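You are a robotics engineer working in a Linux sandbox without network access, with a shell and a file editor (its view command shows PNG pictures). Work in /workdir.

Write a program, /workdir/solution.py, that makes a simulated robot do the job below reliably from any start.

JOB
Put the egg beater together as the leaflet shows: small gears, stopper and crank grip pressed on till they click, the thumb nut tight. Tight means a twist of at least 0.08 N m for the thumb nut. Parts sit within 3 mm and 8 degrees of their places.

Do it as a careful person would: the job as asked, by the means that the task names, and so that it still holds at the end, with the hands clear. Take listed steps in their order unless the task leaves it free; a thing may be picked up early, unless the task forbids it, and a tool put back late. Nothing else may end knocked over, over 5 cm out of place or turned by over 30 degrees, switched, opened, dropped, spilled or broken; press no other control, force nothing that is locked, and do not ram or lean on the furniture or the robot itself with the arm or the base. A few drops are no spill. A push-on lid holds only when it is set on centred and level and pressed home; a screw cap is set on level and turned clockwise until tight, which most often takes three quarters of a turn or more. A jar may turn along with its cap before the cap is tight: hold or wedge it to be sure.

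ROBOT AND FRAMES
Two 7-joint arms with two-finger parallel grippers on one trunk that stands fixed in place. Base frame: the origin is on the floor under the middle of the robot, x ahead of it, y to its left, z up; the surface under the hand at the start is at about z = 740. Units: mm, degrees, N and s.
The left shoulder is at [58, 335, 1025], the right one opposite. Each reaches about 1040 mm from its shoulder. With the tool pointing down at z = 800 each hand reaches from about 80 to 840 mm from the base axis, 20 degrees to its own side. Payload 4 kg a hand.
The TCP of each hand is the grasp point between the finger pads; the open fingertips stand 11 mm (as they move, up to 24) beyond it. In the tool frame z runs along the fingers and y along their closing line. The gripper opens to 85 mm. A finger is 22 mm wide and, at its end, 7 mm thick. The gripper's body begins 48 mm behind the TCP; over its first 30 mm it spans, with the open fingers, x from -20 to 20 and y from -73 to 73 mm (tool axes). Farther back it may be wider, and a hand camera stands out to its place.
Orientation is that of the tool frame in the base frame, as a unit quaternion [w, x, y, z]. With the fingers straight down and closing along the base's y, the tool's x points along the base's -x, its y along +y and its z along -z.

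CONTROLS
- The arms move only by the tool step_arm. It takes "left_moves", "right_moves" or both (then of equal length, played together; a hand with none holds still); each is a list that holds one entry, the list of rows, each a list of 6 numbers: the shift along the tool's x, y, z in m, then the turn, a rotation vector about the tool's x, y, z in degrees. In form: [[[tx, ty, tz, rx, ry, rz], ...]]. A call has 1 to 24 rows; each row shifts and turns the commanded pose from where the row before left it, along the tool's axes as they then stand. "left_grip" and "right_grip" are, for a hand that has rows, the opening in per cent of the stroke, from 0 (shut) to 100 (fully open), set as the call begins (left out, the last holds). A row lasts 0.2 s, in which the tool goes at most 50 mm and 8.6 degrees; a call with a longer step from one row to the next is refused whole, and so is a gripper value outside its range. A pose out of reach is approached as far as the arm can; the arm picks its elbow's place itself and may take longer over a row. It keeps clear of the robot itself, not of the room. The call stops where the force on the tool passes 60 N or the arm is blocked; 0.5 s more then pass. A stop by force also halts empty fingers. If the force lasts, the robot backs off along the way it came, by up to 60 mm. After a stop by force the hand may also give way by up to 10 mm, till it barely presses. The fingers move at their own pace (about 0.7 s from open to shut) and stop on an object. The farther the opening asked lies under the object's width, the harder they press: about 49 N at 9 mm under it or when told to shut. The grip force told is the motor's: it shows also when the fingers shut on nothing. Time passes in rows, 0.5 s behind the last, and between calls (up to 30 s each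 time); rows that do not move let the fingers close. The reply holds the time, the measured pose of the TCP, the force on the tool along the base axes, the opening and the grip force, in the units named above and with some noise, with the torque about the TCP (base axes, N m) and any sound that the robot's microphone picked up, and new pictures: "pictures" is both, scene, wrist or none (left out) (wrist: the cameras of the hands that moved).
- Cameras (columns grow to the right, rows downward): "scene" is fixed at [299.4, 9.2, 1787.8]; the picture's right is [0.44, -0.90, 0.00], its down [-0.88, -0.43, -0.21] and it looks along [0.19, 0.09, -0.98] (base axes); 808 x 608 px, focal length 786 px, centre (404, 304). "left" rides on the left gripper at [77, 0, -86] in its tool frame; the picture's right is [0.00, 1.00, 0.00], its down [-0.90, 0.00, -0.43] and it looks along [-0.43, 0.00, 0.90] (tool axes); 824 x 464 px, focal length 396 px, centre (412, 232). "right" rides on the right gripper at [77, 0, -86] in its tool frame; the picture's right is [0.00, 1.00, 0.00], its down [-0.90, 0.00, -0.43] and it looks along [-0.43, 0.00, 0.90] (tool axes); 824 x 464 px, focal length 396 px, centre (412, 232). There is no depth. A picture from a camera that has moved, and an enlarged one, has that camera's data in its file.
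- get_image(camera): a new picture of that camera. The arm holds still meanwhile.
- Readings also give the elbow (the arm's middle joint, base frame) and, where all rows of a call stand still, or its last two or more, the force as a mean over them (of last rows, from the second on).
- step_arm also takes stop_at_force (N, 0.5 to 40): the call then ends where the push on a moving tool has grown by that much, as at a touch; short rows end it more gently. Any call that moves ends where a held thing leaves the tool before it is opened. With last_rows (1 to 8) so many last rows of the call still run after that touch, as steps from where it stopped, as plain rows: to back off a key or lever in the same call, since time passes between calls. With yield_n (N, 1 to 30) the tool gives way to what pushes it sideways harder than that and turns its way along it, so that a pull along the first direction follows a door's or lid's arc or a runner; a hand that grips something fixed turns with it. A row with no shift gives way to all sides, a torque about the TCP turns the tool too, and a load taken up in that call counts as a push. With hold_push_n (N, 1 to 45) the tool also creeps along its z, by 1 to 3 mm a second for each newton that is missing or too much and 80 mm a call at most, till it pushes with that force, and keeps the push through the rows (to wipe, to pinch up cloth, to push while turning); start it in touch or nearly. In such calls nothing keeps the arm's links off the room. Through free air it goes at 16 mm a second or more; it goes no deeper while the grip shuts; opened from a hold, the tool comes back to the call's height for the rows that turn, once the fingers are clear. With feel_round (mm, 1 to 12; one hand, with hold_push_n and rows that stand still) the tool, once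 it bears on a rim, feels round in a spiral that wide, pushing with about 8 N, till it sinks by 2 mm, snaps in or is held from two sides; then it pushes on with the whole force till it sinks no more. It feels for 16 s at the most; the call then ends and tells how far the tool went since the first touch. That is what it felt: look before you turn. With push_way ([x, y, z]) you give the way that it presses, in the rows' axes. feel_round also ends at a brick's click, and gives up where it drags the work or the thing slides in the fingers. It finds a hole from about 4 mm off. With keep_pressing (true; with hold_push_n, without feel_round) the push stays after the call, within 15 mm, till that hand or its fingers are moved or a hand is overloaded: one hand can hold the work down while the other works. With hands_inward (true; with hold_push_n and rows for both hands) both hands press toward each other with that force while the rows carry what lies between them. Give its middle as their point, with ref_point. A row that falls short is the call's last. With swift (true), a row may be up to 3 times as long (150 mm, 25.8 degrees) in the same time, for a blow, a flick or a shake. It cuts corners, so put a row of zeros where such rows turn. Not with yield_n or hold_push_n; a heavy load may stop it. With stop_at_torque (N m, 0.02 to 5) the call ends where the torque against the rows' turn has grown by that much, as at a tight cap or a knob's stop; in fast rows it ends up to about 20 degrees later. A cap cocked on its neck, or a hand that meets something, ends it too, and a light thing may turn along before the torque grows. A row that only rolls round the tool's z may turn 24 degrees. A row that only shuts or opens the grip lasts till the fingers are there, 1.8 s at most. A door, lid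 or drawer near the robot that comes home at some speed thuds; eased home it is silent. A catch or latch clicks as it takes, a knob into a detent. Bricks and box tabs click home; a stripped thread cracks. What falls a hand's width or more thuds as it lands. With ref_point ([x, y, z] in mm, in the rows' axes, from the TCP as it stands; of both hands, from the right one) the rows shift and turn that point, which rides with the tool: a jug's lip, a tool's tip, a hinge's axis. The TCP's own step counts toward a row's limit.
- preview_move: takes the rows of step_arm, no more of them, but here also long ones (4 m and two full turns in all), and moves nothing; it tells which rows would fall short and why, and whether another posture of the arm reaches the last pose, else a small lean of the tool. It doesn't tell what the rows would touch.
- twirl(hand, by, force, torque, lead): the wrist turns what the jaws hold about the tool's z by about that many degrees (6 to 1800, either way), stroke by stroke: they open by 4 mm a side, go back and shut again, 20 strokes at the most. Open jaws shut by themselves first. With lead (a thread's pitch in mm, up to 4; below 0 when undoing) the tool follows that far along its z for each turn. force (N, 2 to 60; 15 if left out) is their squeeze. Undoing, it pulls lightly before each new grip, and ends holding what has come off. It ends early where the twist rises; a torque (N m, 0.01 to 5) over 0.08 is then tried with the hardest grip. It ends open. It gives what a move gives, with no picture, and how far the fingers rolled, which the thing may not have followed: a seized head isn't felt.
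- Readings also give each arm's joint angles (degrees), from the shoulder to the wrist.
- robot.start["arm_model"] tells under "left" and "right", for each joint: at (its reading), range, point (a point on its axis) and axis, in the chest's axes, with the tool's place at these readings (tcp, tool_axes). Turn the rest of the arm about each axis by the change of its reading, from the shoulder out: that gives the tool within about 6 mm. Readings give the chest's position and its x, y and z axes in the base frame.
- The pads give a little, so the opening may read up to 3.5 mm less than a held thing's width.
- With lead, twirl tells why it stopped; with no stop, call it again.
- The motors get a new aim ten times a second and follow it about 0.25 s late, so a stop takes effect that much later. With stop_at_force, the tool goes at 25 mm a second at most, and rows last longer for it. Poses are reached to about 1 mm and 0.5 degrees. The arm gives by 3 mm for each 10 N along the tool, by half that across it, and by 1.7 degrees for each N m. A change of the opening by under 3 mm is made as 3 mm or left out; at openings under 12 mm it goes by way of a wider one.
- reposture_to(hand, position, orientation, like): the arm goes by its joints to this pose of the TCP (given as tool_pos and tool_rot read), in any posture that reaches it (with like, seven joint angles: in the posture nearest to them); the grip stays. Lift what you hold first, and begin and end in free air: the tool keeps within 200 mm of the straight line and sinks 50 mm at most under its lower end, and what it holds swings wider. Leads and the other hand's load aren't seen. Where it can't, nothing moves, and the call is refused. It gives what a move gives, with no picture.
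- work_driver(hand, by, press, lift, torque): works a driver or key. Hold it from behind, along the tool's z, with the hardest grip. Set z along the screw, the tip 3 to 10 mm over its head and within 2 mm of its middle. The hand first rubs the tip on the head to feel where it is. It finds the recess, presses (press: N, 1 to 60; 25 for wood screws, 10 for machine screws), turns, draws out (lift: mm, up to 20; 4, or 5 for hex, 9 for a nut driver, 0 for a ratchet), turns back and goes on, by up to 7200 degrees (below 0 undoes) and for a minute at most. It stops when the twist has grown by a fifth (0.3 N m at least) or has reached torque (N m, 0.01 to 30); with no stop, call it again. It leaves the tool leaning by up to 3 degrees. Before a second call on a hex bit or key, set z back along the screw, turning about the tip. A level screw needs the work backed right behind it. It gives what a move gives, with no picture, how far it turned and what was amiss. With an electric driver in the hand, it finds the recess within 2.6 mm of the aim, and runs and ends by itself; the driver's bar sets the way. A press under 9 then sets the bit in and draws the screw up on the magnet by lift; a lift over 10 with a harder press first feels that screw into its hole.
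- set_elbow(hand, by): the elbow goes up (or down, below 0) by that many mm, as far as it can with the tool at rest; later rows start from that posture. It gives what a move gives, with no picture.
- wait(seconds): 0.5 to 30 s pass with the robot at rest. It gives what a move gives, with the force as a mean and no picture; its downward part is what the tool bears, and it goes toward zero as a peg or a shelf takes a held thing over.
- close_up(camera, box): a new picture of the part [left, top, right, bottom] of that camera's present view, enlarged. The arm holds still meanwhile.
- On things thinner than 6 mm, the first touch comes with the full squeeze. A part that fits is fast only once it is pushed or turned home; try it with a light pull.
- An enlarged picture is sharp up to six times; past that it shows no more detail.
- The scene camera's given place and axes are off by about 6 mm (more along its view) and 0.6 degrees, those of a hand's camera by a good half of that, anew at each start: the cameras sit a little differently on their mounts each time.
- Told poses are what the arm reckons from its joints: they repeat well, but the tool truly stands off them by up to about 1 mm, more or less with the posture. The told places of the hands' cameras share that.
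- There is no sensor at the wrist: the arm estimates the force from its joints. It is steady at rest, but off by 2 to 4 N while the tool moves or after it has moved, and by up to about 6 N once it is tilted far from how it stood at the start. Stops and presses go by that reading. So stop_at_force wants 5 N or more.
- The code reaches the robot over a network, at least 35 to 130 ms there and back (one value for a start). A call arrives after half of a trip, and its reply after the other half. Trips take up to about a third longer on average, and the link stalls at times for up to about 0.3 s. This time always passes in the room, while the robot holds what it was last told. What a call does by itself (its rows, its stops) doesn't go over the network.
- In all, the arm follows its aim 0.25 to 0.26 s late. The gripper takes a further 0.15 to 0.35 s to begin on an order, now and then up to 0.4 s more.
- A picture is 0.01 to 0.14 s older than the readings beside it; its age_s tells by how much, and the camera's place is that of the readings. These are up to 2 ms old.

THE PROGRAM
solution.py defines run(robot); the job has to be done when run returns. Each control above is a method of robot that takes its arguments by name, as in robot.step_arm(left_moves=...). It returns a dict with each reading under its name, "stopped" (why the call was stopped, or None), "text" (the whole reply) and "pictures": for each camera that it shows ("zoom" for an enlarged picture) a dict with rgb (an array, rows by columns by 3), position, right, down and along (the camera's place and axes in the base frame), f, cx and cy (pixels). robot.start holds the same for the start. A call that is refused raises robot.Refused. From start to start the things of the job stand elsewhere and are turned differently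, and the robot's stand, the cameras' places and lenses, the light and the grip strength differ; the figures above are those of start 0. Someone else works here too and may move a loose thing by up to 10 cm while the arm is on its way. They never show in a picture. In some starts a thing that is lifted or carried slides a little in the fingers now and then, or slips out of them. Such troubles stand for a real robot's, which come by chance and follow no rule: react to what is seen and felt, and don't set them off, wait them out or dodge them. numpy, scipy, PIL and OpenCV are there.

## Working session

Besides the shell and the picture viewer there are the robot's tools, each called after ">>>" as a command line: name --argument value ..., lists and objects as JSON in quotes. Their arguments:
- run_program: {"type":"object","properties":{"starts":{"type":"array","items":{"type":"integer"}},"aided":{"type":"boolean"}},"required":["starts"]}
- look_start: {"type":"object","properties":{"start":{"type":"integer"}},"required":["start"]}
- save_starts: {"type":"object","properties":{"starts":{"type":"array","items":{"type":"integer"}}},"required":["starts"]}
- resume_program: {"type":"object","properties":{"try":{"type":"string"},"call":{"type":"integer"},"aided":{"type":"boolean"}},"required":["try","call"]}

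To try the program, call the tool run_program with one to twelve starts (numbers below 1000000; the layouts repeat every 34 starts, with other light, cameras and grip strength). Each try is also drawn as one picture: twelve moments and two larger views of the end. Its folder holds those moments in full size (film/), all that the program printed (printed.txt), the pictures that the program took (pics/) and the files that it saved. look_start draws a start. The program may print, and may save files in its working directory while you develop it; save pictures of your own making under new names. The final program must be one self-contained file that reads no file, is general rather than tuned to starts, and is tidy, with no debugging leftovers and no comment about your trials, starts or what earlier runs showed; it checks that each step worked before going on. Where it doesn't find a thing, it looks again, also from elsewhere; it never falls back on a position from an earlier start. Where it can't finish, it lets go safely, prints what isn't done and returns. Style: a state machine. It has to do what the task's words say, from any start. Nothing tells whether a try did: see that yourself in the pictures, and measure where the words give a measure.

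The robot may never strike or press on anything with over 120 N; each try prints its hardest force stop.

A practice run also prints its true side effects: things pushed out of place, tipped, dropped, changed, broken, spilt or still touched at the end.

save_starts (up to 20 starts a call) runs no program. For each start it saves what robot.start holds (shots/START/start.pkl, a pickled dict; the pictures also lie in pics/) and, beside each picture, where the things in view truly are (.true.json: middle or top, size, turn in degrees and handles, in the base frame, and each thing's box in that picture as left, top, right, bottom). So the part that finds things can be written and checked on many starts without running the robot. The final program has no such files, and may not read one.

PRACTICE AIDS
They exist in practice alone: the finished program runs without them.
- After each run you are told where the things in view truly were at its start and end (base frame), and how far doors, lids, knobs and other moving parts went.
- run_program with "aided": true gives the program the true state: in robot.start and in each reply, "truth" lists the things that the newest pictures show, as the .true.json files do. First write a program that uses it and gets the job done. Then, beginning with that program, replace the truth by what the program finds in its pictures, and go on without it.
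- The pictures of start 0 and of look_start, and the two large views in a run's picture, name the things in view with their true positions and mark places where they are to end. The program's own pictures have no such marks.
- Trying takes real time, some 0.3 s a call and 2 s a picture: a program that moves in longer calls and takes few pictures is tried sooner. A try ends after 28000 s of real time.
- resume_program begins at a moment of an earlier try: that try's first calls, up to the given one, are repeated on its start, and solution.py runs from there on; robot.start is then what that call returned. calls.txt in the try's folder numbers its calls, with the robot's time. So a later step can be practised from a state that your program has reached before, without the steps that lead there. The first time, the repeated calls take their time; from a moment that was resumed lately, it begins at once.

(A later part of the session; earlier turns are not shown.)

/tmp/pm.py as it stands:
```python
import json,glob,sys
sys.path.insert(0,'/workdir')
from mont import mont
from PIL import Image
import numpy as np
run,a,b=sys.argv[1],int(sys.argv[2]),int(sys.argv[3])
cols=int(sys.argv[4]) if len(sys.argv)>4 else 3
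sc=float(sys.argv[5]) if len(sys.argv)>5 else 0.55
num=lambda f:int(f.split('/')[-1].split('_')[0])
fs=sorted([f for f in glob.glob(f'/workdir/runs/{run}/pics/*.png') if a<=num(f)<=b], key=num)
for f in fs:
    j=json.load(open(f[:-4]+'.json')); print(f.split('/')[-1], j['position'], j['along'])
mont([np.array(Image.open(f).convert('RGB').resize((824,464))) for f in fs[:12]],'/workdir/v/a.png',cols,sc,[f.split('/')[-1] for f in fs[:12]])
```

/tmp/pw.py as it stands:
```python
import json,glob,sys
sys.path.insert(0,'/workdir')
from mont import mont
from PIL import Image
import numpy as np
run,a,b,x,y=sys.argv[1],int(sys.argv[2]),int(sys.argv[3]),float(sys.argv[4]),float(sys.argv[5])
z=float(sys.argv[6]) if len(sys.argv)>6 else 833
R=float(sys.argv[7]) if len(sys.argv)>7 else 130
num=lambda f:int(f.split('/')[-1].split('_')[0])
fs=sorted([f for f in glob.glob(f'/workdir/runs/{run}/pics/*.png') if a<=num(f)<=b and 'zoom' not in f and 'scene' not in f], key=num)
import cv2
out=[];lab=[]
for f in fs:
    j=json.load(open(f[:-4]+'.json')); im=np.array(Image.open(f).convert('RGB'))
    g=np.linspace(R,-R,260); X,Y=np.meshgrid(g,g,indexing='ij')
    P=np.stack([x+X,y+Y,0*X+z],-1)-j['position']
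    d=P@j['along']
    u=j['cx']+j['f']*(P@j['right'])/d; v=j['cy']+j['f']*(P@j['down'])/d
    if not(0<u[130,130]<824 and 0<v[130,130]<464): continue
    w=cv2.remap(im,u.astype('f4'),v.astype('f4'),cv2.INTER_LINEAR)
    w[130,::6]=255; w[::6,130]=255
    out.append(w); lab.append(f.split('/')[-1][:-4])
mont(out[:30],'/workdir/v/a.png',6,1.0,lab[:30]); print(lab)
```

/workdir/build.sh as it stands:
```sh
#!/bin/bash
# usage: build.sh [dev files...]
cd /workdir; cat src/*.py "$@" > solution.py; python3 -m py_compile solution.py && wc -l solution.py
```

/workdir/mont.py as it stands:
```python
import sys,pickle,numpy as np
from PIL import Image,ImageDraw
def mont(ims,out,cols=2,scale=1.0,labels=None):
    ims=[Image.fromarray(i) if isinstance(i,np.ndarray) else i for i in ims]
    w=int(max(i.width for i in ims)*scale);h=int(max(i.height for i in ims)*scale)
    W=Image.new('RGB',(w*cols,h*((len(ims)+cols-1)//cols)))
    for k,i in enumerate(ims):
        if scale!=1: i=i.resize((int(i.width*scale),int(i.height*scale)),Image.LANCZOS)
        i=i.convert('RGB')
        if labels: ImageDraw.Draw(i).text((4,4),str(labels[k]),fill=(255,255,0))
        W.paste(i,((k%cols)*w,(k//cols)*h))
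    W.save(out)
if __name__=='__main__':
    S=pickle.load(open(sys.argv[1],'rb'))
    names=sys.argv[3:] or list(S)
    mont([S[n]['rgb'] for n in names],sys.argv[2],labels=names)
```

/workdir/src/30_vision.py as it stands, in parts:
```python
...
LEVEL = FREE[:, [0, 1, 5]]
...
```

View /workdir/v/a.png

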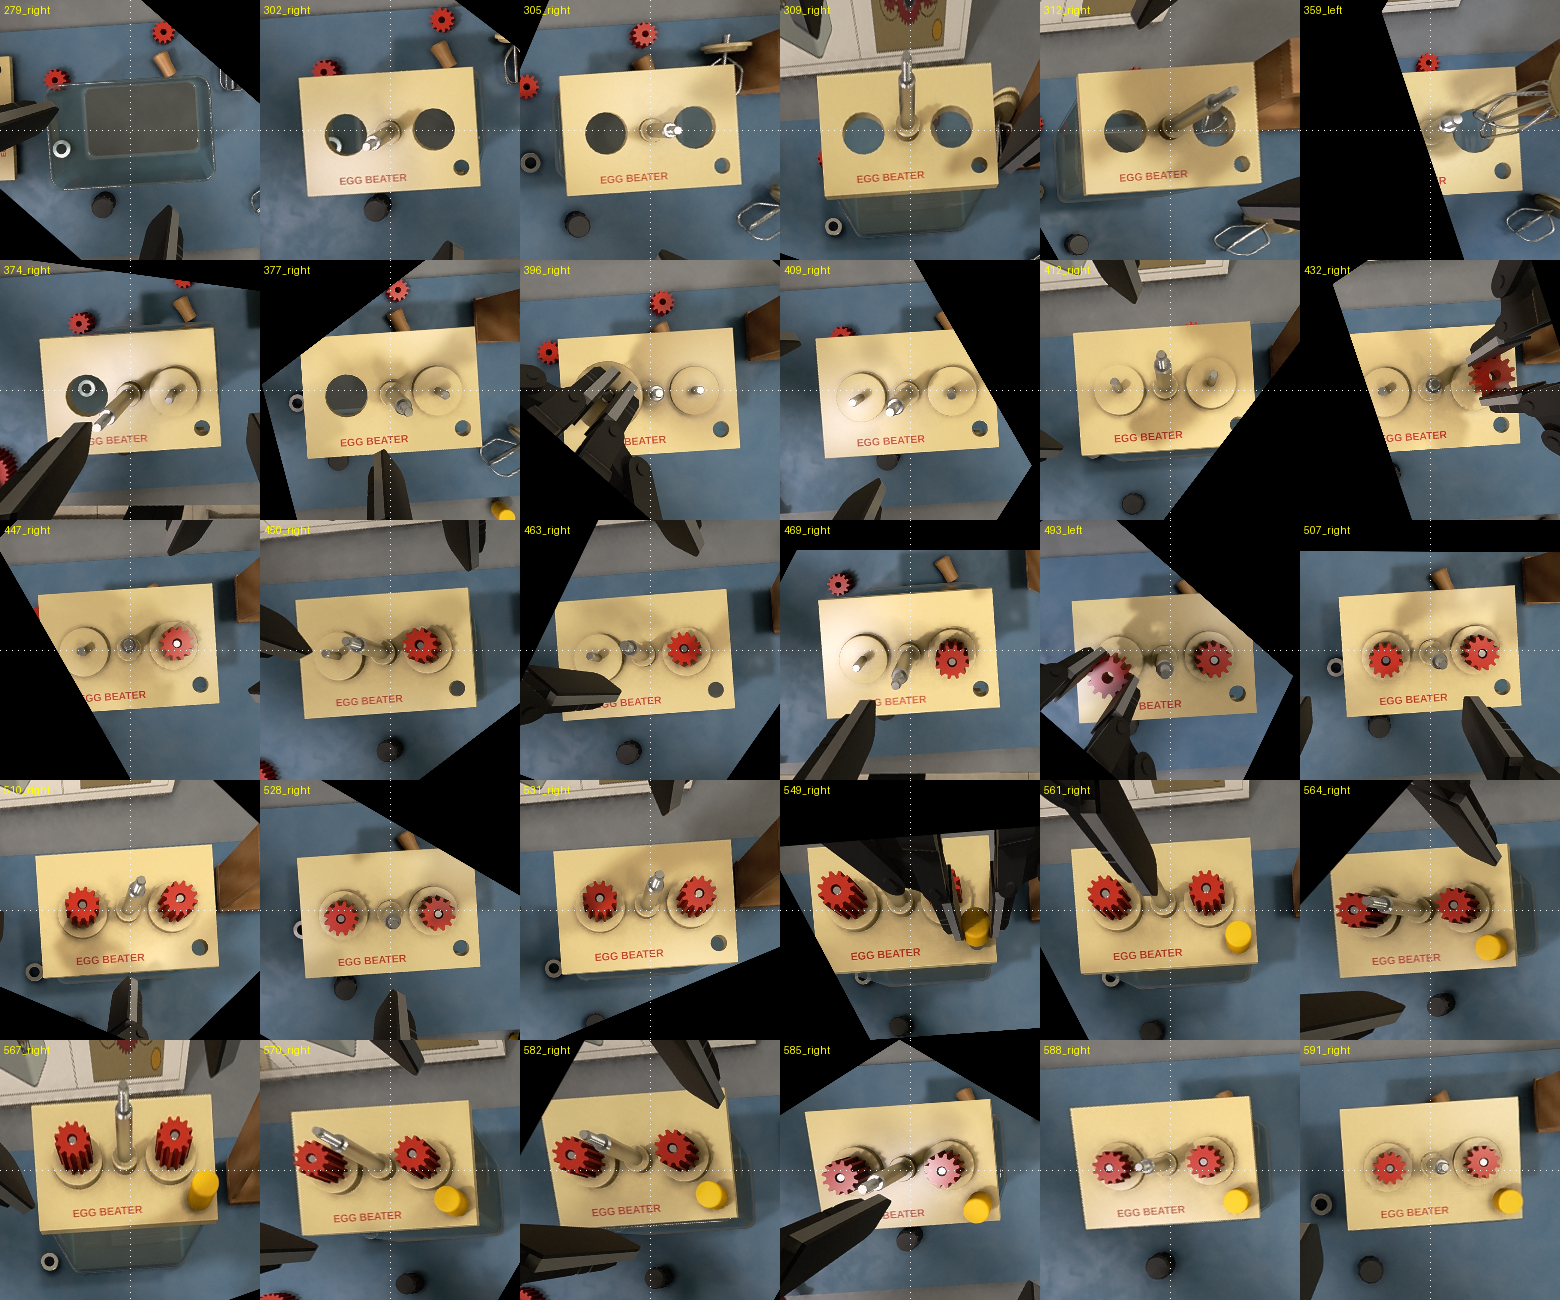

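```bash
cd /workdir; python3 /tmp/pw.py 054_start400 582 790 595 -138;  awk '$1>=530 && $1<=700' runs/054_start400/calls.txt | awk '{printf "%s %s %s;", $1,$2,substr($4,1,4)}'
```

```text
['582_right', '585_right', '588_right', '591_right', '594_right', '597_right', '600_right', '605_right', '617_right', '620_right', '623_right', '626_right', '629_right', '632_right', '635_right', '640_right', '652_right', '655_right', '658_right', '661_right', '664_right', '667_right', '681_right', '684_right', '690_right', '693_right', '696_right', '699_right', '702_right', '705_right', '716_right', '719_right', '746_right', '759_right', '763_right', '787_right']
530 897.1 step;531 898.8 step;532 899.2 prev;533 901.8 step;534 902.0 get_;535 902.4 prev;536 905.8 step;537 906.0 get_;538 907.0 prev;539 909.2 step;540 909.3 get_;541 909.8 prev;542 913.2 step;543 913.3 get_;544 914.8 prev;545 916.8 step;546 916.9 get_;547 917.3 prev;548 920.2 step;549 920.3 get_;550 921.1 prev;551 924.6 step;552 924.7 get_;553 925.1 prev;554 925.3 prev;555 930.7 step;556 934.1 step;557 934.3 get_;558 935.3 prev;559 937.9 step;560 940.9 step;561 942.2 step;562 943.6 step;563 945.6 step;564 946.6 step;565 948.4 step;566 948.8 prev;567 951.6 step;568 951.7 get_;569 952.2 prev;570 955.0 step;571 955.1 get_;572 956.1 prev;573 958.7 step;574 958.8 get_;575 959.2 prev;576 963.3 step;577 963.4 get_;578 964.8 prev;579 966.8 step;580 966.9 get_;581 967.4 prev;582 970.2 step;583 970.3 get_;584 971.1 prev;585 974.0 step;586 974.1 get_;587 974.6 prev;588 974.7 prev;589 980.2 step;590 983.6 step;591 983.7 get_;592 984.6 prev;593 987.5 step;594 990.5 step;595 991.9 step;596 993.1 step;597 995.8 step;598 997.1 step;599 998.7 step;600 999.1 prev;601 1001.9 step;602 1002.0 get_;603 1002.5 prev;604 1005.9 step;605 1006.0 get_;606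 1007.0 prev;607 1008.8 step;608 1009.0 get_;609 1009.4 prev;610 1012.8 step;611 1013.0 get_;612 1014.5 prev;613 1016.5 step;614 1016.6 get_;615 1017.1 prev;616 1019.9 step;617 1020.0 get_;618 1020.6 prev;619 1023.1 step;620 1024.5 step;621 1026.6 step;622 1028.2 step;623 1029.9 step;624 1031.5 step;625 1033.1 step;626 1034.8 step;627 1036.0 step;628 1037.6 step;629 1038.0 prev;630 1040.4 step;631 1040.5 get_;632 1041.0 prev;633 1043.8 step;634 1044.0 get_;635 1045.2 prev;636 1045.3 prev;637 1050.7 step;638 1055.4 step;639 1055.5 get_;640 1055.9 prev;641 1059.3 step;642 1059.5 get_;643 1060.9 prev;644 1062.9 step;645 1063.1 get_;646 1063.5 prev;647 1066.3 step;648 1066.5 get_;649 1067.3 prev;650 1070.7 step;651 1070.9 get_;652 1071.3 prev;653 1075.3 step;654 1075.5 get_;655 1076.3 prev;656 1079.5 step;657 1082.7 step;658 1084.2 step;659 1085.4 step;660 1088.0 step;661 1089.2 step;662 1090.9 step;663 1091.2 prev;664 1093.7 step;665 1093.8 get_;666 1094.2 prev;667 1097.0 step;668 1097.2 get_;669 1098.5 prev;670 1100.7 step;671 1100.9 clos;672 1101.3 prev;673 1104.9 step;674 1105.0 clos;675 1113.0 prev;676 1114.6 step;677 1114.7 clos;678 1115.1 prev;679 1115.3 prev;680 1120.7 step;681 1124.7 step;682 1124.9 clos;683 1132.5 prev;684 1135.1 step;685 1135.2 clos;686 1136.5 step;687 1138.7 step;688 1139.6 step;689 1141.4 step;690 1144.4 step;691 1144.6 prev;692 1146.4 step;693 1146.5 clos;694 1149.8 get_;695 1151.0 step;696 1151.8 step;697 1152.6 step;698 1157.3 step;699 1158.1 step;700 1158.9 step;
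```

View /workdir/v/a.png

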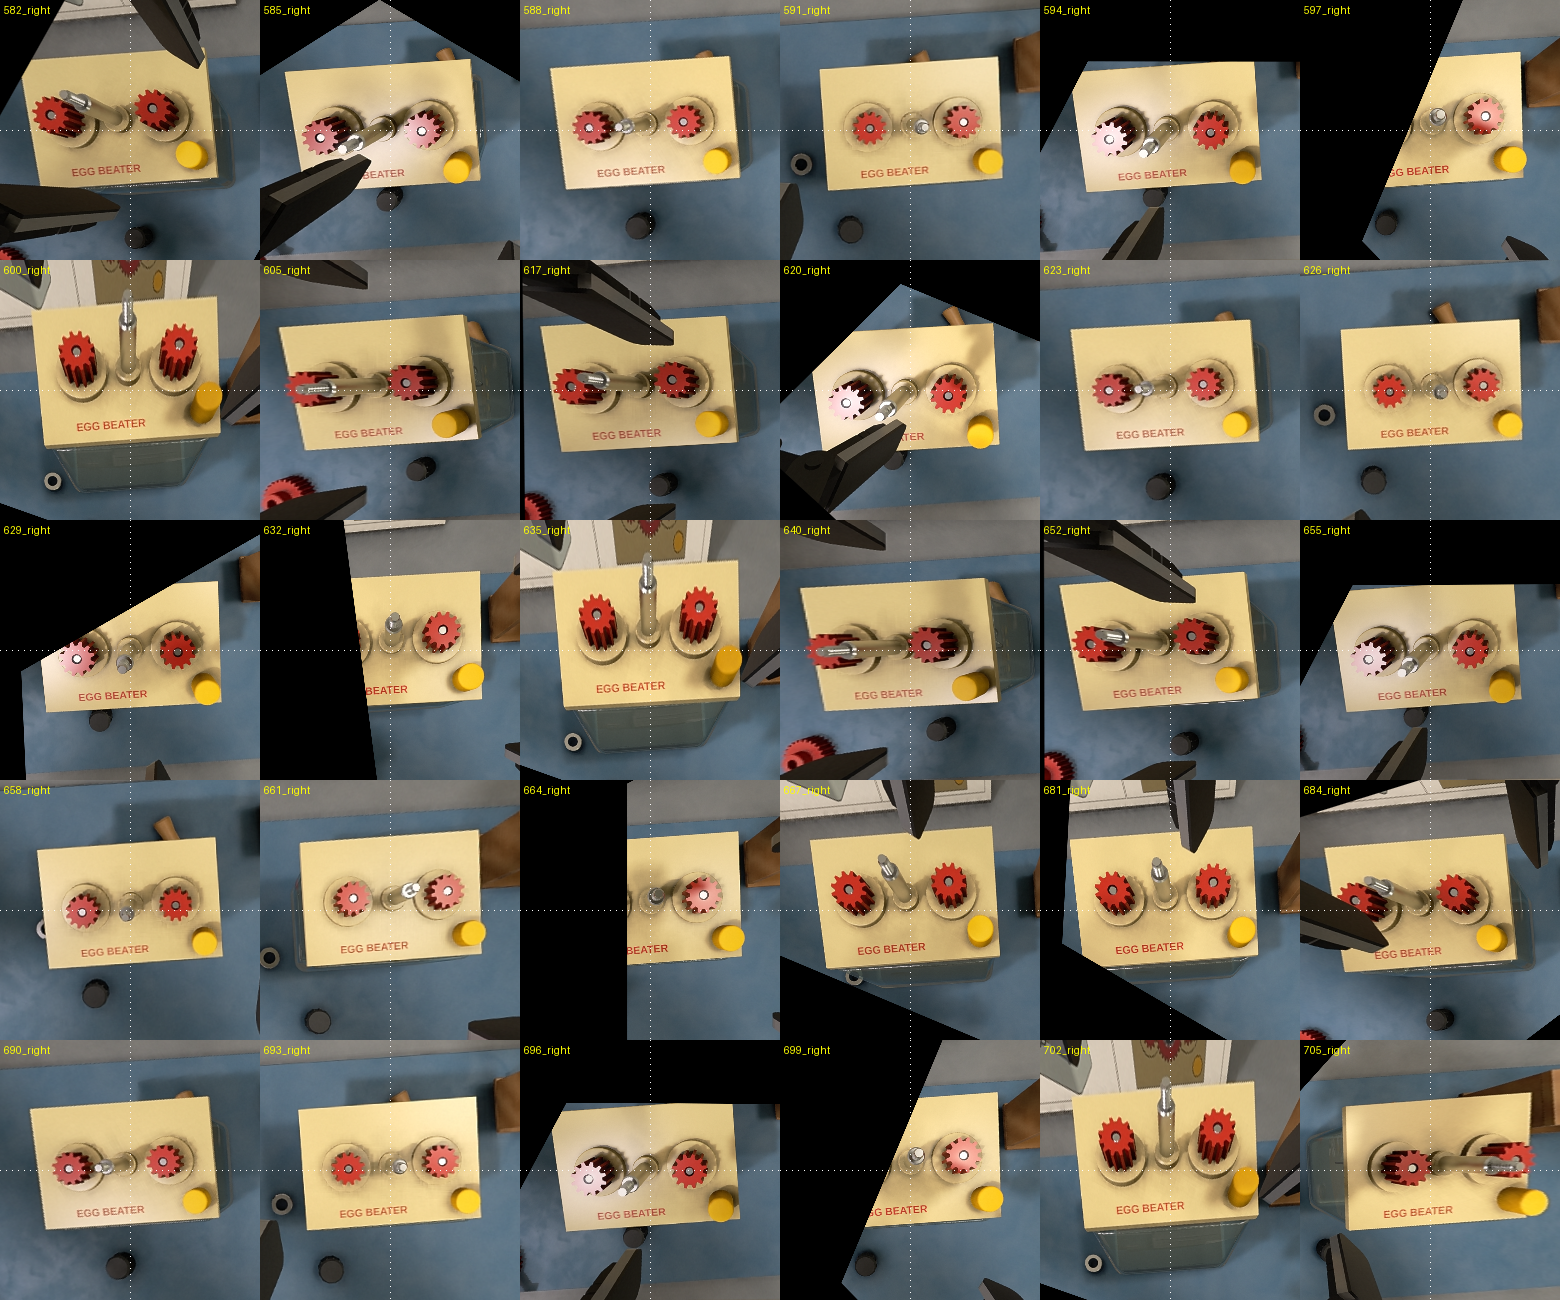

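```bash
cd /workdir; cat runs/054_start388/printed.txt | cut -c1-170; python3 /tmp/pm.py 054_start388 135 345 4 0.48 | head -24
```

```text
Setback at 'deck on the tub': the deck does not go into its place.
Setback at 'first whisk in its hole': the whisk has slipped out of the fingers.
Setback at 'first whisk in its hole': the fingers met something on their way to the whisk.
Setback at 'first whisk in its hole': the whisk does not go into its place.
Setback at 'first whisk in its hole': the whisk does not go into its place.
Setback at 'first whisk in its hole': the whisk cannot be taken as it lies.
Setback at 'second whisk in its hole': no loose whisk is to be seen.
Setback at 'second whisk in its hole': the whisk cannot be taken as it lies.
Setback at 'second whisk in its hole': no loose whisk is to be seen.
Setback at 'second whisk in its hole': no loose whisk is to be seen.
Setback at 'second whisk in its hole': no loose whisk is to be seen.
Setback at 'second whisk in its hole': the whisk is not where it was.
Setback at 'second whisk in its hole': the whisk cannot be taken as it lies.
Setback at 'second whisk in its hole': no loose whisk is to be seen.
Setback at 'second whisk in its hole': the whisk is not where it was.
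Not done: second whisk in its hole; first small gear pressed on; second small gear pressed on; stopper pressed in; crank wheel on the post; collar on the post; thumb nut 
136_zoom.png [516.8, 157.4, 1021.2] [0.433, -0.2461, -0.8671]
143_right.png [633.2, -169.2, 1015.2] [-0.2576, -0.0743, -0.9634]
146_zoom.png [683.4, 114.2, 935.3] [-0.2231, -0.1449, -0.964]
154_zoom.png [633.6, -170.0, 982.1] [-0.2545, -0.0814, -0.9636]
212_zoom.png [695.2, 50.3, 927.2] [-0.2325, -0.1096, -0.9664]
223_left.png [513.3, -109.2, 1167.4] [-0.0039, 0.0032, -1.0]
226_left.png [606.4, 94.9, 1169.8] [0.0052, -0.0041, -1.0]
229_left.png [678.3, -67.0, 1154.5] [0.228, -0.1271, -0.9653]
235_right.png [519.6, -268.8, 1167.7] [-0.0047, 0.0029, -1.0]
238_right.png [623.7, -467.8, 1167.9] [0.0034, 0.0021, -1.0]
241_right.png [777.9, -239.8, 1167.3] [0.0005, -0.0026, -1.0]
247_zoom.png [705.5, 60.3, 1048.3] [-0.2241, -0.1256, -0.9665]
250_zoom.png [572.1, -97.1, 1020.7] [0.2555, 0.429, -0.8665]
255_right.png [616.0, -146.5, 1012.4] [-0.1844, -0.1989, -0.9626]
258_zoom.png [667.8, 69.3, 935.6] [-0.1362, -0.2306, -0.9635]
266_zoom.png [614.2, -145.4, 979.9] [-0.1824, -0.197, -0.9633]
276_right.png [574.0, -48.7, 1093.2] [0.0018, -0.4972, -0.8676]
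279_right.png [696.5, -259.6, 1092.4] [-0.4293, 0.2479, -0.8685]
282_right.png [373.5, -188.7, 989.2] [0.706, -0.0002, -0.7082]
285_right.png [475.2, -363.3, 989.8] [0.3491, 0.6135, -0.7083]
288_zoom.png [668.2, -389.4, 946.6] [0.251, 0.4321, -0.8663]
291_zoom.png [769.6, -266.3, 968.9] [-0.2159, -0.134, -0.9672]
295_zoom.png [813.1, -433.2, 876.3] [-0.3428, 0.6257, -0.7008]
302_zoom.png [579.1, -300.1, 1029.6] [-0.0243, 0.7013, -0.7125]
```

View /workdir/v/a.png

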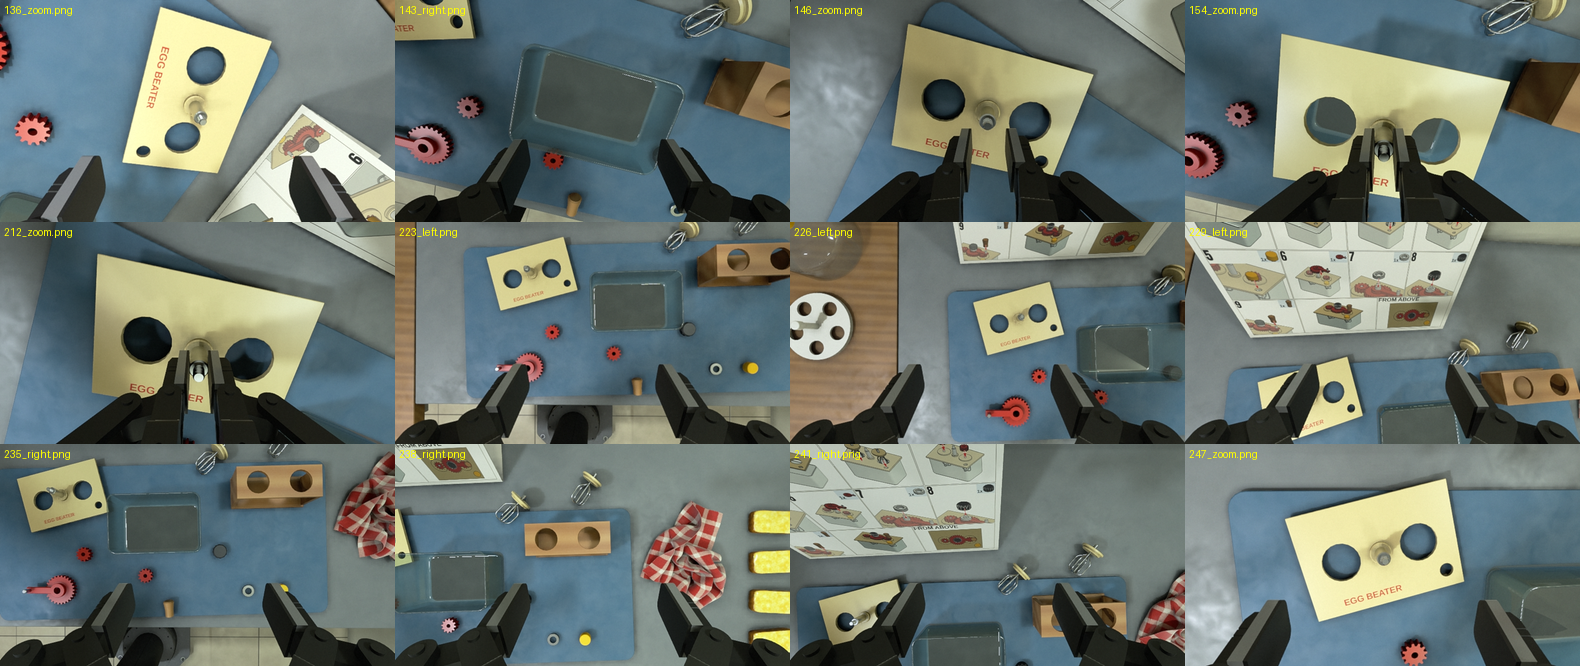

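```bash
cd /workdir; sed -i "s/ and 'zoom' not in f//" /tmp/pw.py; python3 /tmp/pw.py 054_start388 138 290 575 -170 829; cp v/a.png v/b.png;  python3 /tmp/pw.py 054_start400 158 306 595 -138 829; python3 -c "
from PIL import Image
a=Image.open('/workdir/v/b.png');b=Image.open('/workdir/v/a.png');c=Image.new('RGB',(a.width,a.height+b.height));c.paste(a,(0,0));c.paste(b,(0,a.height));c.save('/workdir/v/a.png')"; awk '$1>=130 && $1<=205' runs/054_start388/calls.txt | awk '{printf "%s %s %s;", $1,$2,substr($4,1,4)}'; sed -n 1,60p src/40_kit.py
```

```text
['143_right', '154_zoom', '223_left', '226_left', '229_left', '235_right', '238_right', '255_right', '266_zoom', '276_right', '279_right', '282_right', '285_right']
['160_left', '171_zoom', '240_left', '243_left', '246_left', '252_right', '255_right', '279_right', '290_zoom', '302_right', '305_right']
130 217.5 step;131 217.6 clos;132 220.3 step;133 221.0 step;134 221.8 step;135 222.5 step;136 224.9 step;137 226.7 step;138 228.8 step;139 229.7 step;140 230.5 step;141 231.3 step;142 232.0 step;143 234.2 step;144 235.9 step;145 237.9 step;146 238.6 step;147 239.4 step;148 240.2 step;149 241.1 step;150 243.3 step;151 245.0 step;152 247.2 step;153 248.0 step;154 248.9 step;155 249.6 step;156 250.4 step;157 252.1 step;158 254.5 step;159 256.9 step;160 257.9 step;161 258.6 step;162 259.4 step;163 260.1 step;164 262.2 step;165 264.1 step;166 266.5 step;167 267.5 step;168 268.2 step;169 269.0 step;170 269.8 step;171 271.5 step;172 273.1 step;173 275.4 step;174 276.1 step;175 276.9 step;176 277.6 step;177 278.4 step;178 280.2 step;179 281.9 step;180 284.1 step;181 284.9 step;182 285.0 prev;183 288.9 step;184 289.0 clos;185 295.6 step;186 296.7 step;187 298.3 step;188 299.4 step;189 301.0 step;190 301.1 prev;191 305.3 step;192 305.4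 prev;193 309.5 step;194 309.6 get_;195 309.8 prev;196 311.9 step;197 312.0 get_;198 312.1 prev;199 314.2 step;200 314.3 get_;201 314.5 prev;202 318.6 step;203 318.7 prev;204 321.8 step;205 321.9 get_;

# ---------------------------------------------------------------------------
# The kit and what stands round it
# ---------------------------------------------------------------------------

TABLE = 740.0
MAT_THICKNESS = 8.0
MAT = TABLE + MAT_THICKNESS
MAT_HALF = np.array([170.0, 367.5])
WHISK_X = 44.0
FILLER = (69.0, -40.0)
CRANK_LENGTH = 58.0
DECK_OVER_TUB = 85.0
THREAD_PITCH = 1.25


def mat_shape():
    shape = Shape(180)
    shape.rounded_outline(*MAT_HALF, 20, MAT_THICKNESS, 60)
    shape.block((*-MAT_HALF, 0), (*MAT_HALF, MAT_THICKNESS))
    return shape


def leaflet_shape():
    """The leaflet leans back from its foot, which lies along y."""
    shape = Shape(360)
    corners = [(0, -210, 2.4), (0, 210, 2.4), (150, 210, 262), (150, -210, 262)]
    for a, b in zip(corners, corners[1:] + corners[:1]):
        shape.line(a, b, 40)
    for step in range(12):
        shape.block((12.5 * step - 3, -215, 22 * step), (200, 215, 22 * step + 26), opaque=False)
    return shape


def stand_shape():
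    shape = Shape(180)
    shape.outline(rectangle(80, 30), 69, 24)
    shape.outline(rectangle(80, 30), 63.5, 8)
    shape.block((-80, -30, 63.5), (80, 30, 69))
    shape.block((-80, -34, 0), (80, 34, 6))
    for side in (-1, 1):
        shape.bore(21.1, 63.5, 69, (40 * side, 0), 40)
        shape.block((76 * side - 4, -30, 0), (76 * side + 4, 30, 63.5))
    return shape


def tub_shape():
    shape = Shape(180)
    shape.rounded_outline(85, 55, 15, 78.5, 20)
    shape.rounded_outline(82.6, 52.6, 12.6, 78.5, 20)
    shape.rounded_outline(80, 50, 10, 0.3, 20)
    for side in (-1, 1):
        shape.block((-85, 53.7 * side - 1.3, 0), (85, 53.7 * side + 1.3, 80), opaque=False)
        shape.block((83.7 * side - 1.3, -55, 0), (83.7 * side + 1.3, 55, 80), opaque=False)
    return shape


def plate_shape():
    """The deck's bare plate, which shows whatever is built on it. The origin is the middle of the top face."""
```

View /workdir/v/a.png

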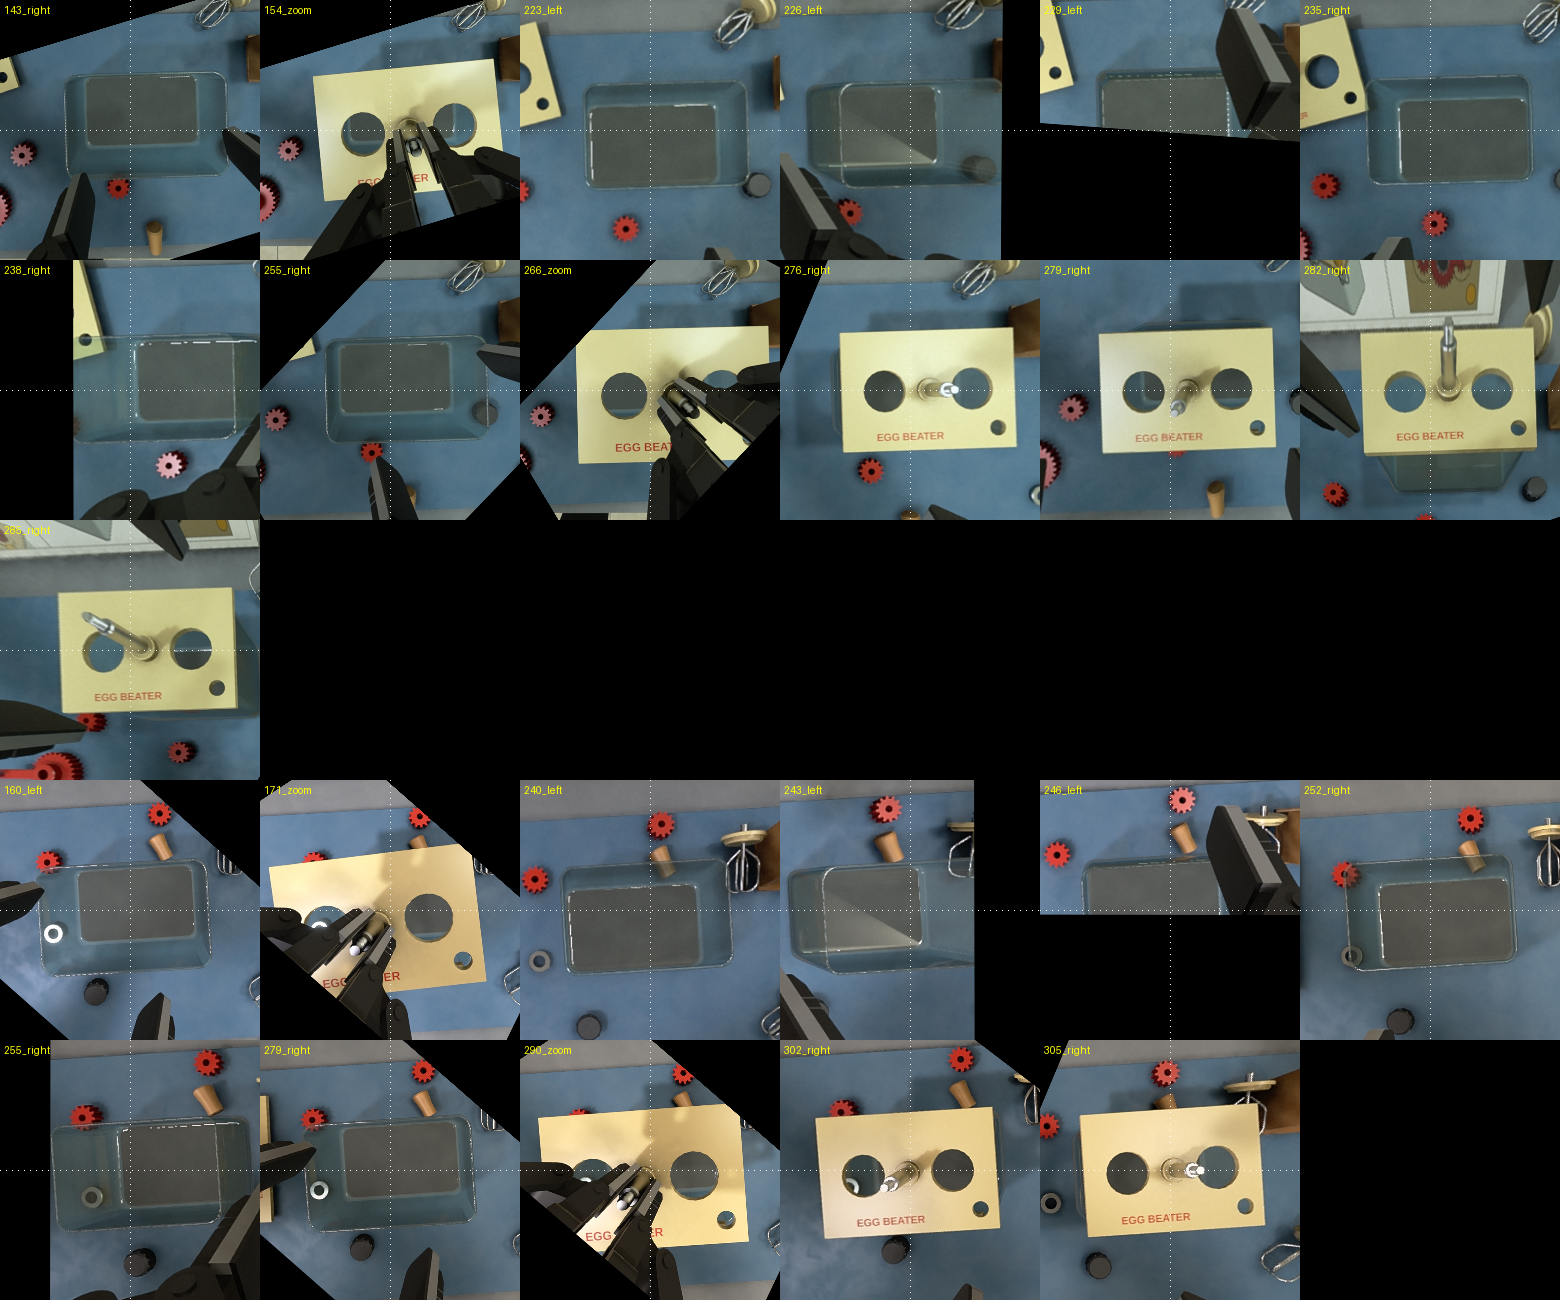

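```bash
cd /workdir; diff v/final_2.py v/final_3.py; sed -n 150,290p src/30_vision.py
```

```text
641,642c641,644
<     return max(found, key=lambda result: result[1] - 0.01 * result[0].distance(pose)
<                - 0.004 * angle_between(result[0].axis, pose.axis))
---
>     best, merit = max(found, key=lambda result: result[1] - 0.01 * result[0].distance(pose)
>                       - 0.004 * angle_between(result[0].axis, pose.axis))
>     spins = range(0, 360, shape.spin_period or 1)
>     return min((best.spun(spin) for spin in spins), key=pose.angle), merit
804c806,807
<     An endwise hold has the pads on the part's two ends instead, and its depths count from the axis.
---
>     An endwise hold has the pads on the part's two ends instead, and its depths count from the axis. A stretch that
>     is not quite round may be wider by a bulge.
812a816
>     bulge: float = 0.0
815c819
<         return self.width - 7.0 < gap < self.width + 3.0
---
>         return self.width - 7.0 < gap < self.width + self.bulge + 3.0
833a838
> CAGE_HOLD = Hold(26, (-50, -26), (-26, -36), (-90, -75, -60, 60, 75, 90), 2.5, from_below=True, bulge=10.0)
835,836c840
<                    Hold(48, (0, 3.7), (8.5,), penalty=3.0, from_below=True),
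<                    Hold(26, (-50, -26), (-26, -36), (-90, -75, -60, 60, 75, 90), 2.5, from_below=True))
---
>                    Hold(48, (0, 3.7), (8.5,), penalty=3.0, from_below=True), CAGE_HOLD)
2226a2231
>     WIRE_ROOM = 6.0
2433c2438
<         arm.set_gap(self.plan.grasp.hold.width + PLAY)
---
>         arm.set_gap(max(self.plan.grasp.hold.width, arm.gap) + PLAY)
2442,2443c2447,2452
<         self.lower((self.goal @ arm.load.pose.inverse()).raised(-15.0), 0.0, 2.0)
<         self.let_go()
---
>         tool = self.goal @ arm.load.pose.inverse()
>         if self.plan.grasp.hold is CAGE_HOLD:
>             self.let_go_of_cage(tool)
>         else:
>             self.lower(tool.raised(-15.0), 0.0, 2.0)
>             self.let_go()
2444a2454,2462
> 
>     def let_go_of_cage(self, tool):
>         """Open just short of the mat, as a push would turn the cage and wedge one of its loops on a finger."""
>         self.lower(tool.raised(self.WIRE_ROOM), self.WIRE_ROOM, 2.0)
>         self.let_go()
>         self.arm.set_gap(0.0)
>         if self.arm.gap > 2.0:
>             self.step.setbacks = self.MOST_SETBACKS + 1
>             raise Trouble("a loop of the whisk is caught on a finger")
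        across = np.array([-2.0, -1.0, 0.0, 1.0, 2.0])
        tangents = normals[:, ::-1] * [1, -1]
        grid = (pixels[:, None, None] / 2 ** n + steps[:, None, None] * normals[:, None, None]
                + across[:, None] * tangents[:, None, None]).astype(np.float32)
        strips = cv2.remap(self.level(n), grid.reshape(len(pixels), -1, 2), None, cv2.INTER_LINEAR,
                           borderMode=cv2.BORDER_REPLICATE)
        profile = strips.reshape(len(pixels), len(steps), len(across), 3).mean(axis=2)
        change = profile[:, 2:] - profile[:, :-2]
        grey = change.mean(axis=2, keepdims=True)
        slope = np.sqrt(grey[..., 0] ** 2 + 2.0 * ((change - grey) ** 2).sum(axis=2))
        before, here, after = slope[:, :-2], slope[:, 1:-1], slope[:, 2:]
        merit = np.where((here >= before) & (here > after), here / (here + 0.15), 0.0)
        merit *= np.exp(-0.5 * (steps[2:-2] / (0.7 * span)) ** 2)
        rows, best = np.arange(len(pixels)), merit.argmax(axis=1)
        a, b, c = before[rows, best], here[rows, best], after[rows, best]
        fine = np.clip(0.5 * (a - c) / np.minimum(a - 2 * b + c, -1e-6), -0.5, 0.5)
        return (steps[2:-2][best] + fine) * 2 ** n, np.where(merit[rows, best] > 0, b, 0.0)


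class Matches:
    """A shape's visible edge points in one view, with how far off (mm) the picture's edges lie."""

    FAINT = 0.03

    def __init__(self, view, shape, pose, reach, screens=()):
        camera = view.camera
        points, tangents = shape.contour(pose.local(camera.p))
        points, tangents = pose.apply(points), tangents @ pose.R.T
        planes = np.cross(unit(points - camera.p), tangents)
        keep = view.frames(points) & ~view.fingers_hide(points) & (np.linalg.norm(planes, axis=1) > 0.2)
        for other, place in screens:
            keep &= ~other.hides(place.local(points), place.local(camera.p))
        self.points, self.normals = points[keep], unit(planes[keep])
        self.offsets = self.strengths = np.zeros(0)
        self.pixel = 1.0
        if keep.any():
            flat = (self.normals @ camera.R)[:, :2]
            stretch = view.scale(self.points) / np.linalg.norm(flat, axis=1)
            self.pixel = 1.0 / float(np.median(stretch))
            found, self.strengths = view.search(view.project(self.points), unit(flat), reach / self.pixel)
            self.offsets = found / stretch
        self.reach = max(reach, 3.0 * self.pixel)

    def weights(self, left=None):
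        left = self.offsets if left is None else left
        return (self.strengths / (self.strengths + 3 * self.FAINT) * (self.strengths > self.FAINT / 2)
                / (1.0 + (left / (0.3 * self.reach)) ** 2) ** 2)

    def hits(self, tolerance):
        return (np.abs(self.offsets) < max(tolerance, 1.2 * self.pixel)) & (self.strengths > self.FAINT)


def motion_rows(points, normals, origin):
    """How the edge offsets answer a shift, and a turn about origin."""
    return np.hstack([normals, np.cross(points - origin, normals)])


def solve_edges(found, rows, stiffness, pull=0.0):
    """The step that best takes out the edge offsets, heeding stray ones less and less."""
    stacked, offsets = np.vstack(rows), np.concatenate([m.offsets for m in found])
    step = np.zeros(len(stiffness))
    for _ in range(3):
        w = np.concatenate([m.weights(m.offsets - r @ step) for m, r in zip(found, rows)])
        step = np.linalg.solve((stacked.T * w) @ stacked + stiffness, (stacked.T * w) @ offsets - pull)
    return step


FREE = np.eye(6)
UPRIGHT = FREE[:, [0, 1, 2, 5]]
LEVEL = FREE[:, [0, 1, 5]]


def across(view, pose):
    """The motions that one picture tells well: shifts across the line of sight, level ones by choice, and spin."""
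    shifts = unit(frame(pose.p - view.camera.p)[:, :2].T * (1.0, 1.0, 0.1))
    return np.column_stack([(*shifts[0], 0, 0, 0), (*shifts[1], 0, 0, 0), (0, 0, 0, *pose.axis)])


def fit(shape, pose, views, reach, freedom=FREE, screens=(), tolerance=0.25):
    """Move a shape onto the edges within reach of it; its pose, and the share of its edges that are borne out.

    Each view may sway a little from the others, as the arm stands off its told pose.
    """
    tolerance = max([tolerance] + [0.8 / float(view.scale(pose.p)) for view in views[:1]])
    count, own = len(views), freedom.shape[1]
    sway = np.zeros((count, 3))
    for reach in np.geomspace(max(reach, 1.5 * tolerance), 1.5 * tolerance, 7):
        found = [Matches(view, shape, pose.shifted(off), reach, screens) for view, off in zip(views, sway)]
        if sum(len(m.points) for m in found) < 12:
            return pose, 0.0
        rows = [np.hstack([motion_rows(m.points, m.normals, pose.p) @ freedom, np.kron(pick, m.normals)])
                for m, pick in zip(found, np.eye(count))]
        spring = 25.0 * reach ** 2 if count > 1 else 1e6
        stiffness = np.diag(np.concatenate([(0.02, 0.02, 0.02, 5, 5, 5) @ freedom ** 2, np.full(3 * count, spring)]))
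        step = solve_edges(found, rows, stiffness, np.concatenate([np.zeros(own), spring * sway.ravel()]))
        pose, sway = pose.nudged(freedom @ step[:own]), sway + step[own:].reshape(count, 3)
    hits = np.concatenate([Matches(view, shape, pose.shifted(off), 3 * tolerance, screens).hits(tolerance)
                           for view, off in zip(views, sway)])
    return pose, float(hits.sum()) / max(len(hits), 30)


def fit_closely(shape, pose, views, reach, freedom=FREE, screens=(), tries=10):
    """Fit again from poses round the first and round the best so far, as a fit may settle on a neighbouring edge."""
    chance = np.random.default_rng(0)
    spread = 0.45 * reach * np.repeat([1.0, 1.3 / shape.radius], 3)
    best, vain = fit(shape, pose, views, 0.4 * reach, freedom, screens), 0
    if best[1] < 0.9:
        best = max(best, fit(shape, pose, views, reach, freedom, screens), key=lambda result: result[1])
    while vain < tries and best[1] < 0.9:
        start = (best[0], pose)[vain % 2].nudged(spread * (freedom @ chance.normal(size=freedom.shape[1])))
        found = fit(shape, start, views, 0.7 * reach, freedom, screens)
        vain = 0 if found[1] > best[1] + 0.02 else vain + 1
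        best = max(best, found, key=lambda result: result[1])
    return best


def scan(shape, poses, shifts, views, slack, keep=4, screens=()):
    """Try each pose at each shift against the pictures' edges; the best few that differ, best first."""
    support, shown = np.zeros((2, len(poses), len(shifts)), np.float32)
    most = np.zeros((len(poses), 1))
    for view, (k, pose) in itertools.product(views, enumerate(poses)):
        eye = view.camera.p
        points, tangents = shape.contour(pose.local(eye), 150)
        points, tangents = pose.apply(points), tangents @ pose.R.T
        for other, place in screens:
            free = ~other.hides(place.local(points), place.local(eye))
            points, tangents = points[free], tangents[free]
        if len(points):
            answer = view.edge_support(points, tangents, shifts, slack * float(view.scale(poses[0].p)))
            support[k], shown[k], most[k] = support[k] + answer[0], shown[k] + answer[1], max(most[k, 0], len(points))
    ranked = []
    for pose, scores in zip(poses, support / (shown + 0.4 * most + 10)):
        for _ in range(max(2, keep // len(poses))):
            best = int(scores.argmax())
            ranked.append((scores[best], pose.shifted(shifts[best])))
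            scores[np.linalg.norm(shifts - shifts[best], axis=1) < 4 * slack] = -np.inf
    found = []
    for _, pose in sorted(ranked, key=lambda item: -item[0]):
        if len(found) < keep and not any(shape.alike(pose, other, 4 * slack) for other in found):
            found.append(pose)
    return found
```

```bash
cd /workdir; sed -n 290,337p src/30_vision.py; sed -n 60,100p src/40_kit.py; grep -n "spin_period" src/*.py
```

```text
    return found


def level_shifts(reach_x, reach_y, step):
    x, y = (step * np.arange(-round(reach / step), round(reach / step) + 1) for reach in (reach_x, reach_y))
    return np.stack(np.meshgrid(x, y, [0.0]), axis=-1).reshape(-1, 3)


def evenness(shape, pose, views, screens):
    """1 if the edges that bear a shape out run in all its directions, down to 0 if they run in only one."""
    found = [Matches(view, shape, pose, 1.5, screens) for view in views]
    normals, hits = np.vstack([m.normals for m in found]), np.concatenate([m.hits(0.5) for m in found])
    if not hits.any():
        return 0.0
    borne, whole = (n.T @ n / len(n) + 0.01 * np.eye(3) for n in (normals[hits], normals))
    return float(eigh(borne, whole, eigvals_only=True)[0])


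def fit_held(shape, pose, view):
    """Fit a part in the fingers, in which it may slide and swivel; of like fits, the one that has moved least."""
    swivel = np.concatenate([np.zeros(3), view.tool.R[:, 1]])
    freedom = np.column_stack([FREE[:, :3], swivel, (0, 0, 0, *pose.axis)])
    shifts = level_shifts(5, 5, 0.5) @ frame(pose.p - view.camera.p).T
    starts = scan(shape, [pose.nudged(swivel * angle) for angle in (0.0, -0.1, 0.1, -0.2, 0.2)], shifts, [view], 0.35)
    found = [fit_closely(shape, pose, [view], reach, freedom, tries=24) for reach in (2.0, 4.0, 8.0)]
    found += [fit_closely(shape, start, [view], 2.0, freedom) for start in starts]
    best, merit = max(found, key=lambda result: result[1] - 0.01 * result[0].distance(pose)
                      - 0.004 * angle_between(result[0].axis, pose.axis))
    spins = range(0, 360, shape.spin_period or 1)
    return min((best.spun(spin) for spin in spins), key=pose.angle), merit


def calibrate(shape, pose, views):
    """Correct the mount of the camera that took these views of one thing, which stands level at a known height.

    The camera's roll can hardly be told from the thing's spin, so a spring holds the mount's turn near to none.
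    """
    lens, spring = views[0].lens, 1.2e5
    stiffness = np.diag([0.01, 0.01, 1.0, 0.05, 0.05, 0.05, spring, spring, spring])
    for reach in np.geomspace(16.0, 0.7, 16):
        found = [Matches(view, shape, pose, reach) for view in views]
        rows = [np.hstack([motion_rows(m.points, m.normals, pose.p) @ LEVEL,
                           -motion_rows(view.told.local(m.points), m.normals @ view.told.R, lens.mount.p)])
                for view, m in zip(views, found)]
        pull = np.concatenate([np.zeros(6), spring * Rotation.from_matrix(lens.mount.R).as_rotvec()])
        step = solve_edges(found, rows, stiffness, pull)
        pose, lens.mount = pose.nudged(LEVEL @ step[:3]), lens.mount.nudged(step[3:])
    return fit(shape, pose, views, 2.0, LEVEL)
    """The deck's bare plate, which shows whatever is built on it. The origin is the middle of the top face."""
    shape = Shape(360)
    shape.outline(rectangle(87, 60), 0, 24)
    shape.outline(rectangle(87, 60), -4.8, 12)
    shape.block((-87, -60, -4.8), (87, 60, 0))
    return shape


def deck_shape():
    shape = plate_shape()
    shape.block((-80, -50, -11), (80, 50, -4.8), opaque=False)
    for side in (-1, 1):
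        shape.bore(21, -4.8, 0, (WHISK_X * side, 0), 40)
    shape.bore(7.9, -4.8, 0, FILLER, 20)
    shape.lathe([(12, 0), (12, 4)], count=24, flank=2)
    shape.lathe([(7, 4), (7, 30.7), (6, 31.7)], count=20, rims=(1, 2), flank=8)
    shape.lathe([(4, 31.7), (4, 40.7), (3, 41.7)], count=12, rims=(2,), flank=3)
    return shape


def whisk_shape(spin_period=0):
    """The origin is under the flange; the stub points along z."""
    shape = Shape(spin_period)
    shape.lathe([(18.5, -5), (20.35, -3), (20.35, 0), (23.95, 0), (23.95, 3.7)], rims=(0, 1, 3, 4), count=48, flank=2)
    shape.lathe([(4, 3.7), (4, 15), (3, 16)], count=16, rims=(1, 2), flank=6)
    shape.lathe([(1.9, -58), (1.9, -5)], rims=(), flank=20)
    shape.bulk([(6, -62), (13, -54), (13, -26), (11, -19), (6, -10)])
    return shape


def with_gear(shape, z):
    shape.cog(12, 12.05, 15.64, 3.9, 2.35, z, z + 12.4)
    shape.bore(4.4, z, z + 12.4, count=32)
    return shape


def stopper_shape():
    shape = Shape()
    shape.lathe([(5.9, 0), (7.6, 1.7), (7.6, 5), (12, 5), (12, 17), (11, 18)], rims=(0, 1, 3, 4))
    return shape

src/20_shapes.py:39:    def __init__(self, spin_period=0.0):
src/20_shapes.py:40:        self.spin_period = spin_period
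src/20_shapes.py:154:        if self.spin_period:
src/20_shapes.py:155:            turned = max(turned, abs(wrap(bearing((a.R.T @ b.R)[:, 0]), self.spin_period)))
src/30_vision.py:318:    spins = range(0, 360, shape.spin_period or 1)
src/40_kit.py:80:def whisk_shape(spin_period=0):
src/40_kit.py:82:    shape = Shape(spin_period)
src/65_finding.py:58:    period = kind.shape.spin_period
src/75_planning.py:31:        tools = self.taking if kind.shape.spin_period == 360 else self.taking[:1]
src/80_steps.py:87:        return seat.spun(turned - wrap(turned, step.period) * bool(step.kind.shape.spin_period))
```

```bash
cd /workdir
cp /tmp/pm.py /tmp/pw.py dev/; echo "STOP_AFTER='deck on'" > /tmp/stopd.py; ./build.sh dev/log.py /tmp/stopd.py
```

```text
2892 solution.py
```

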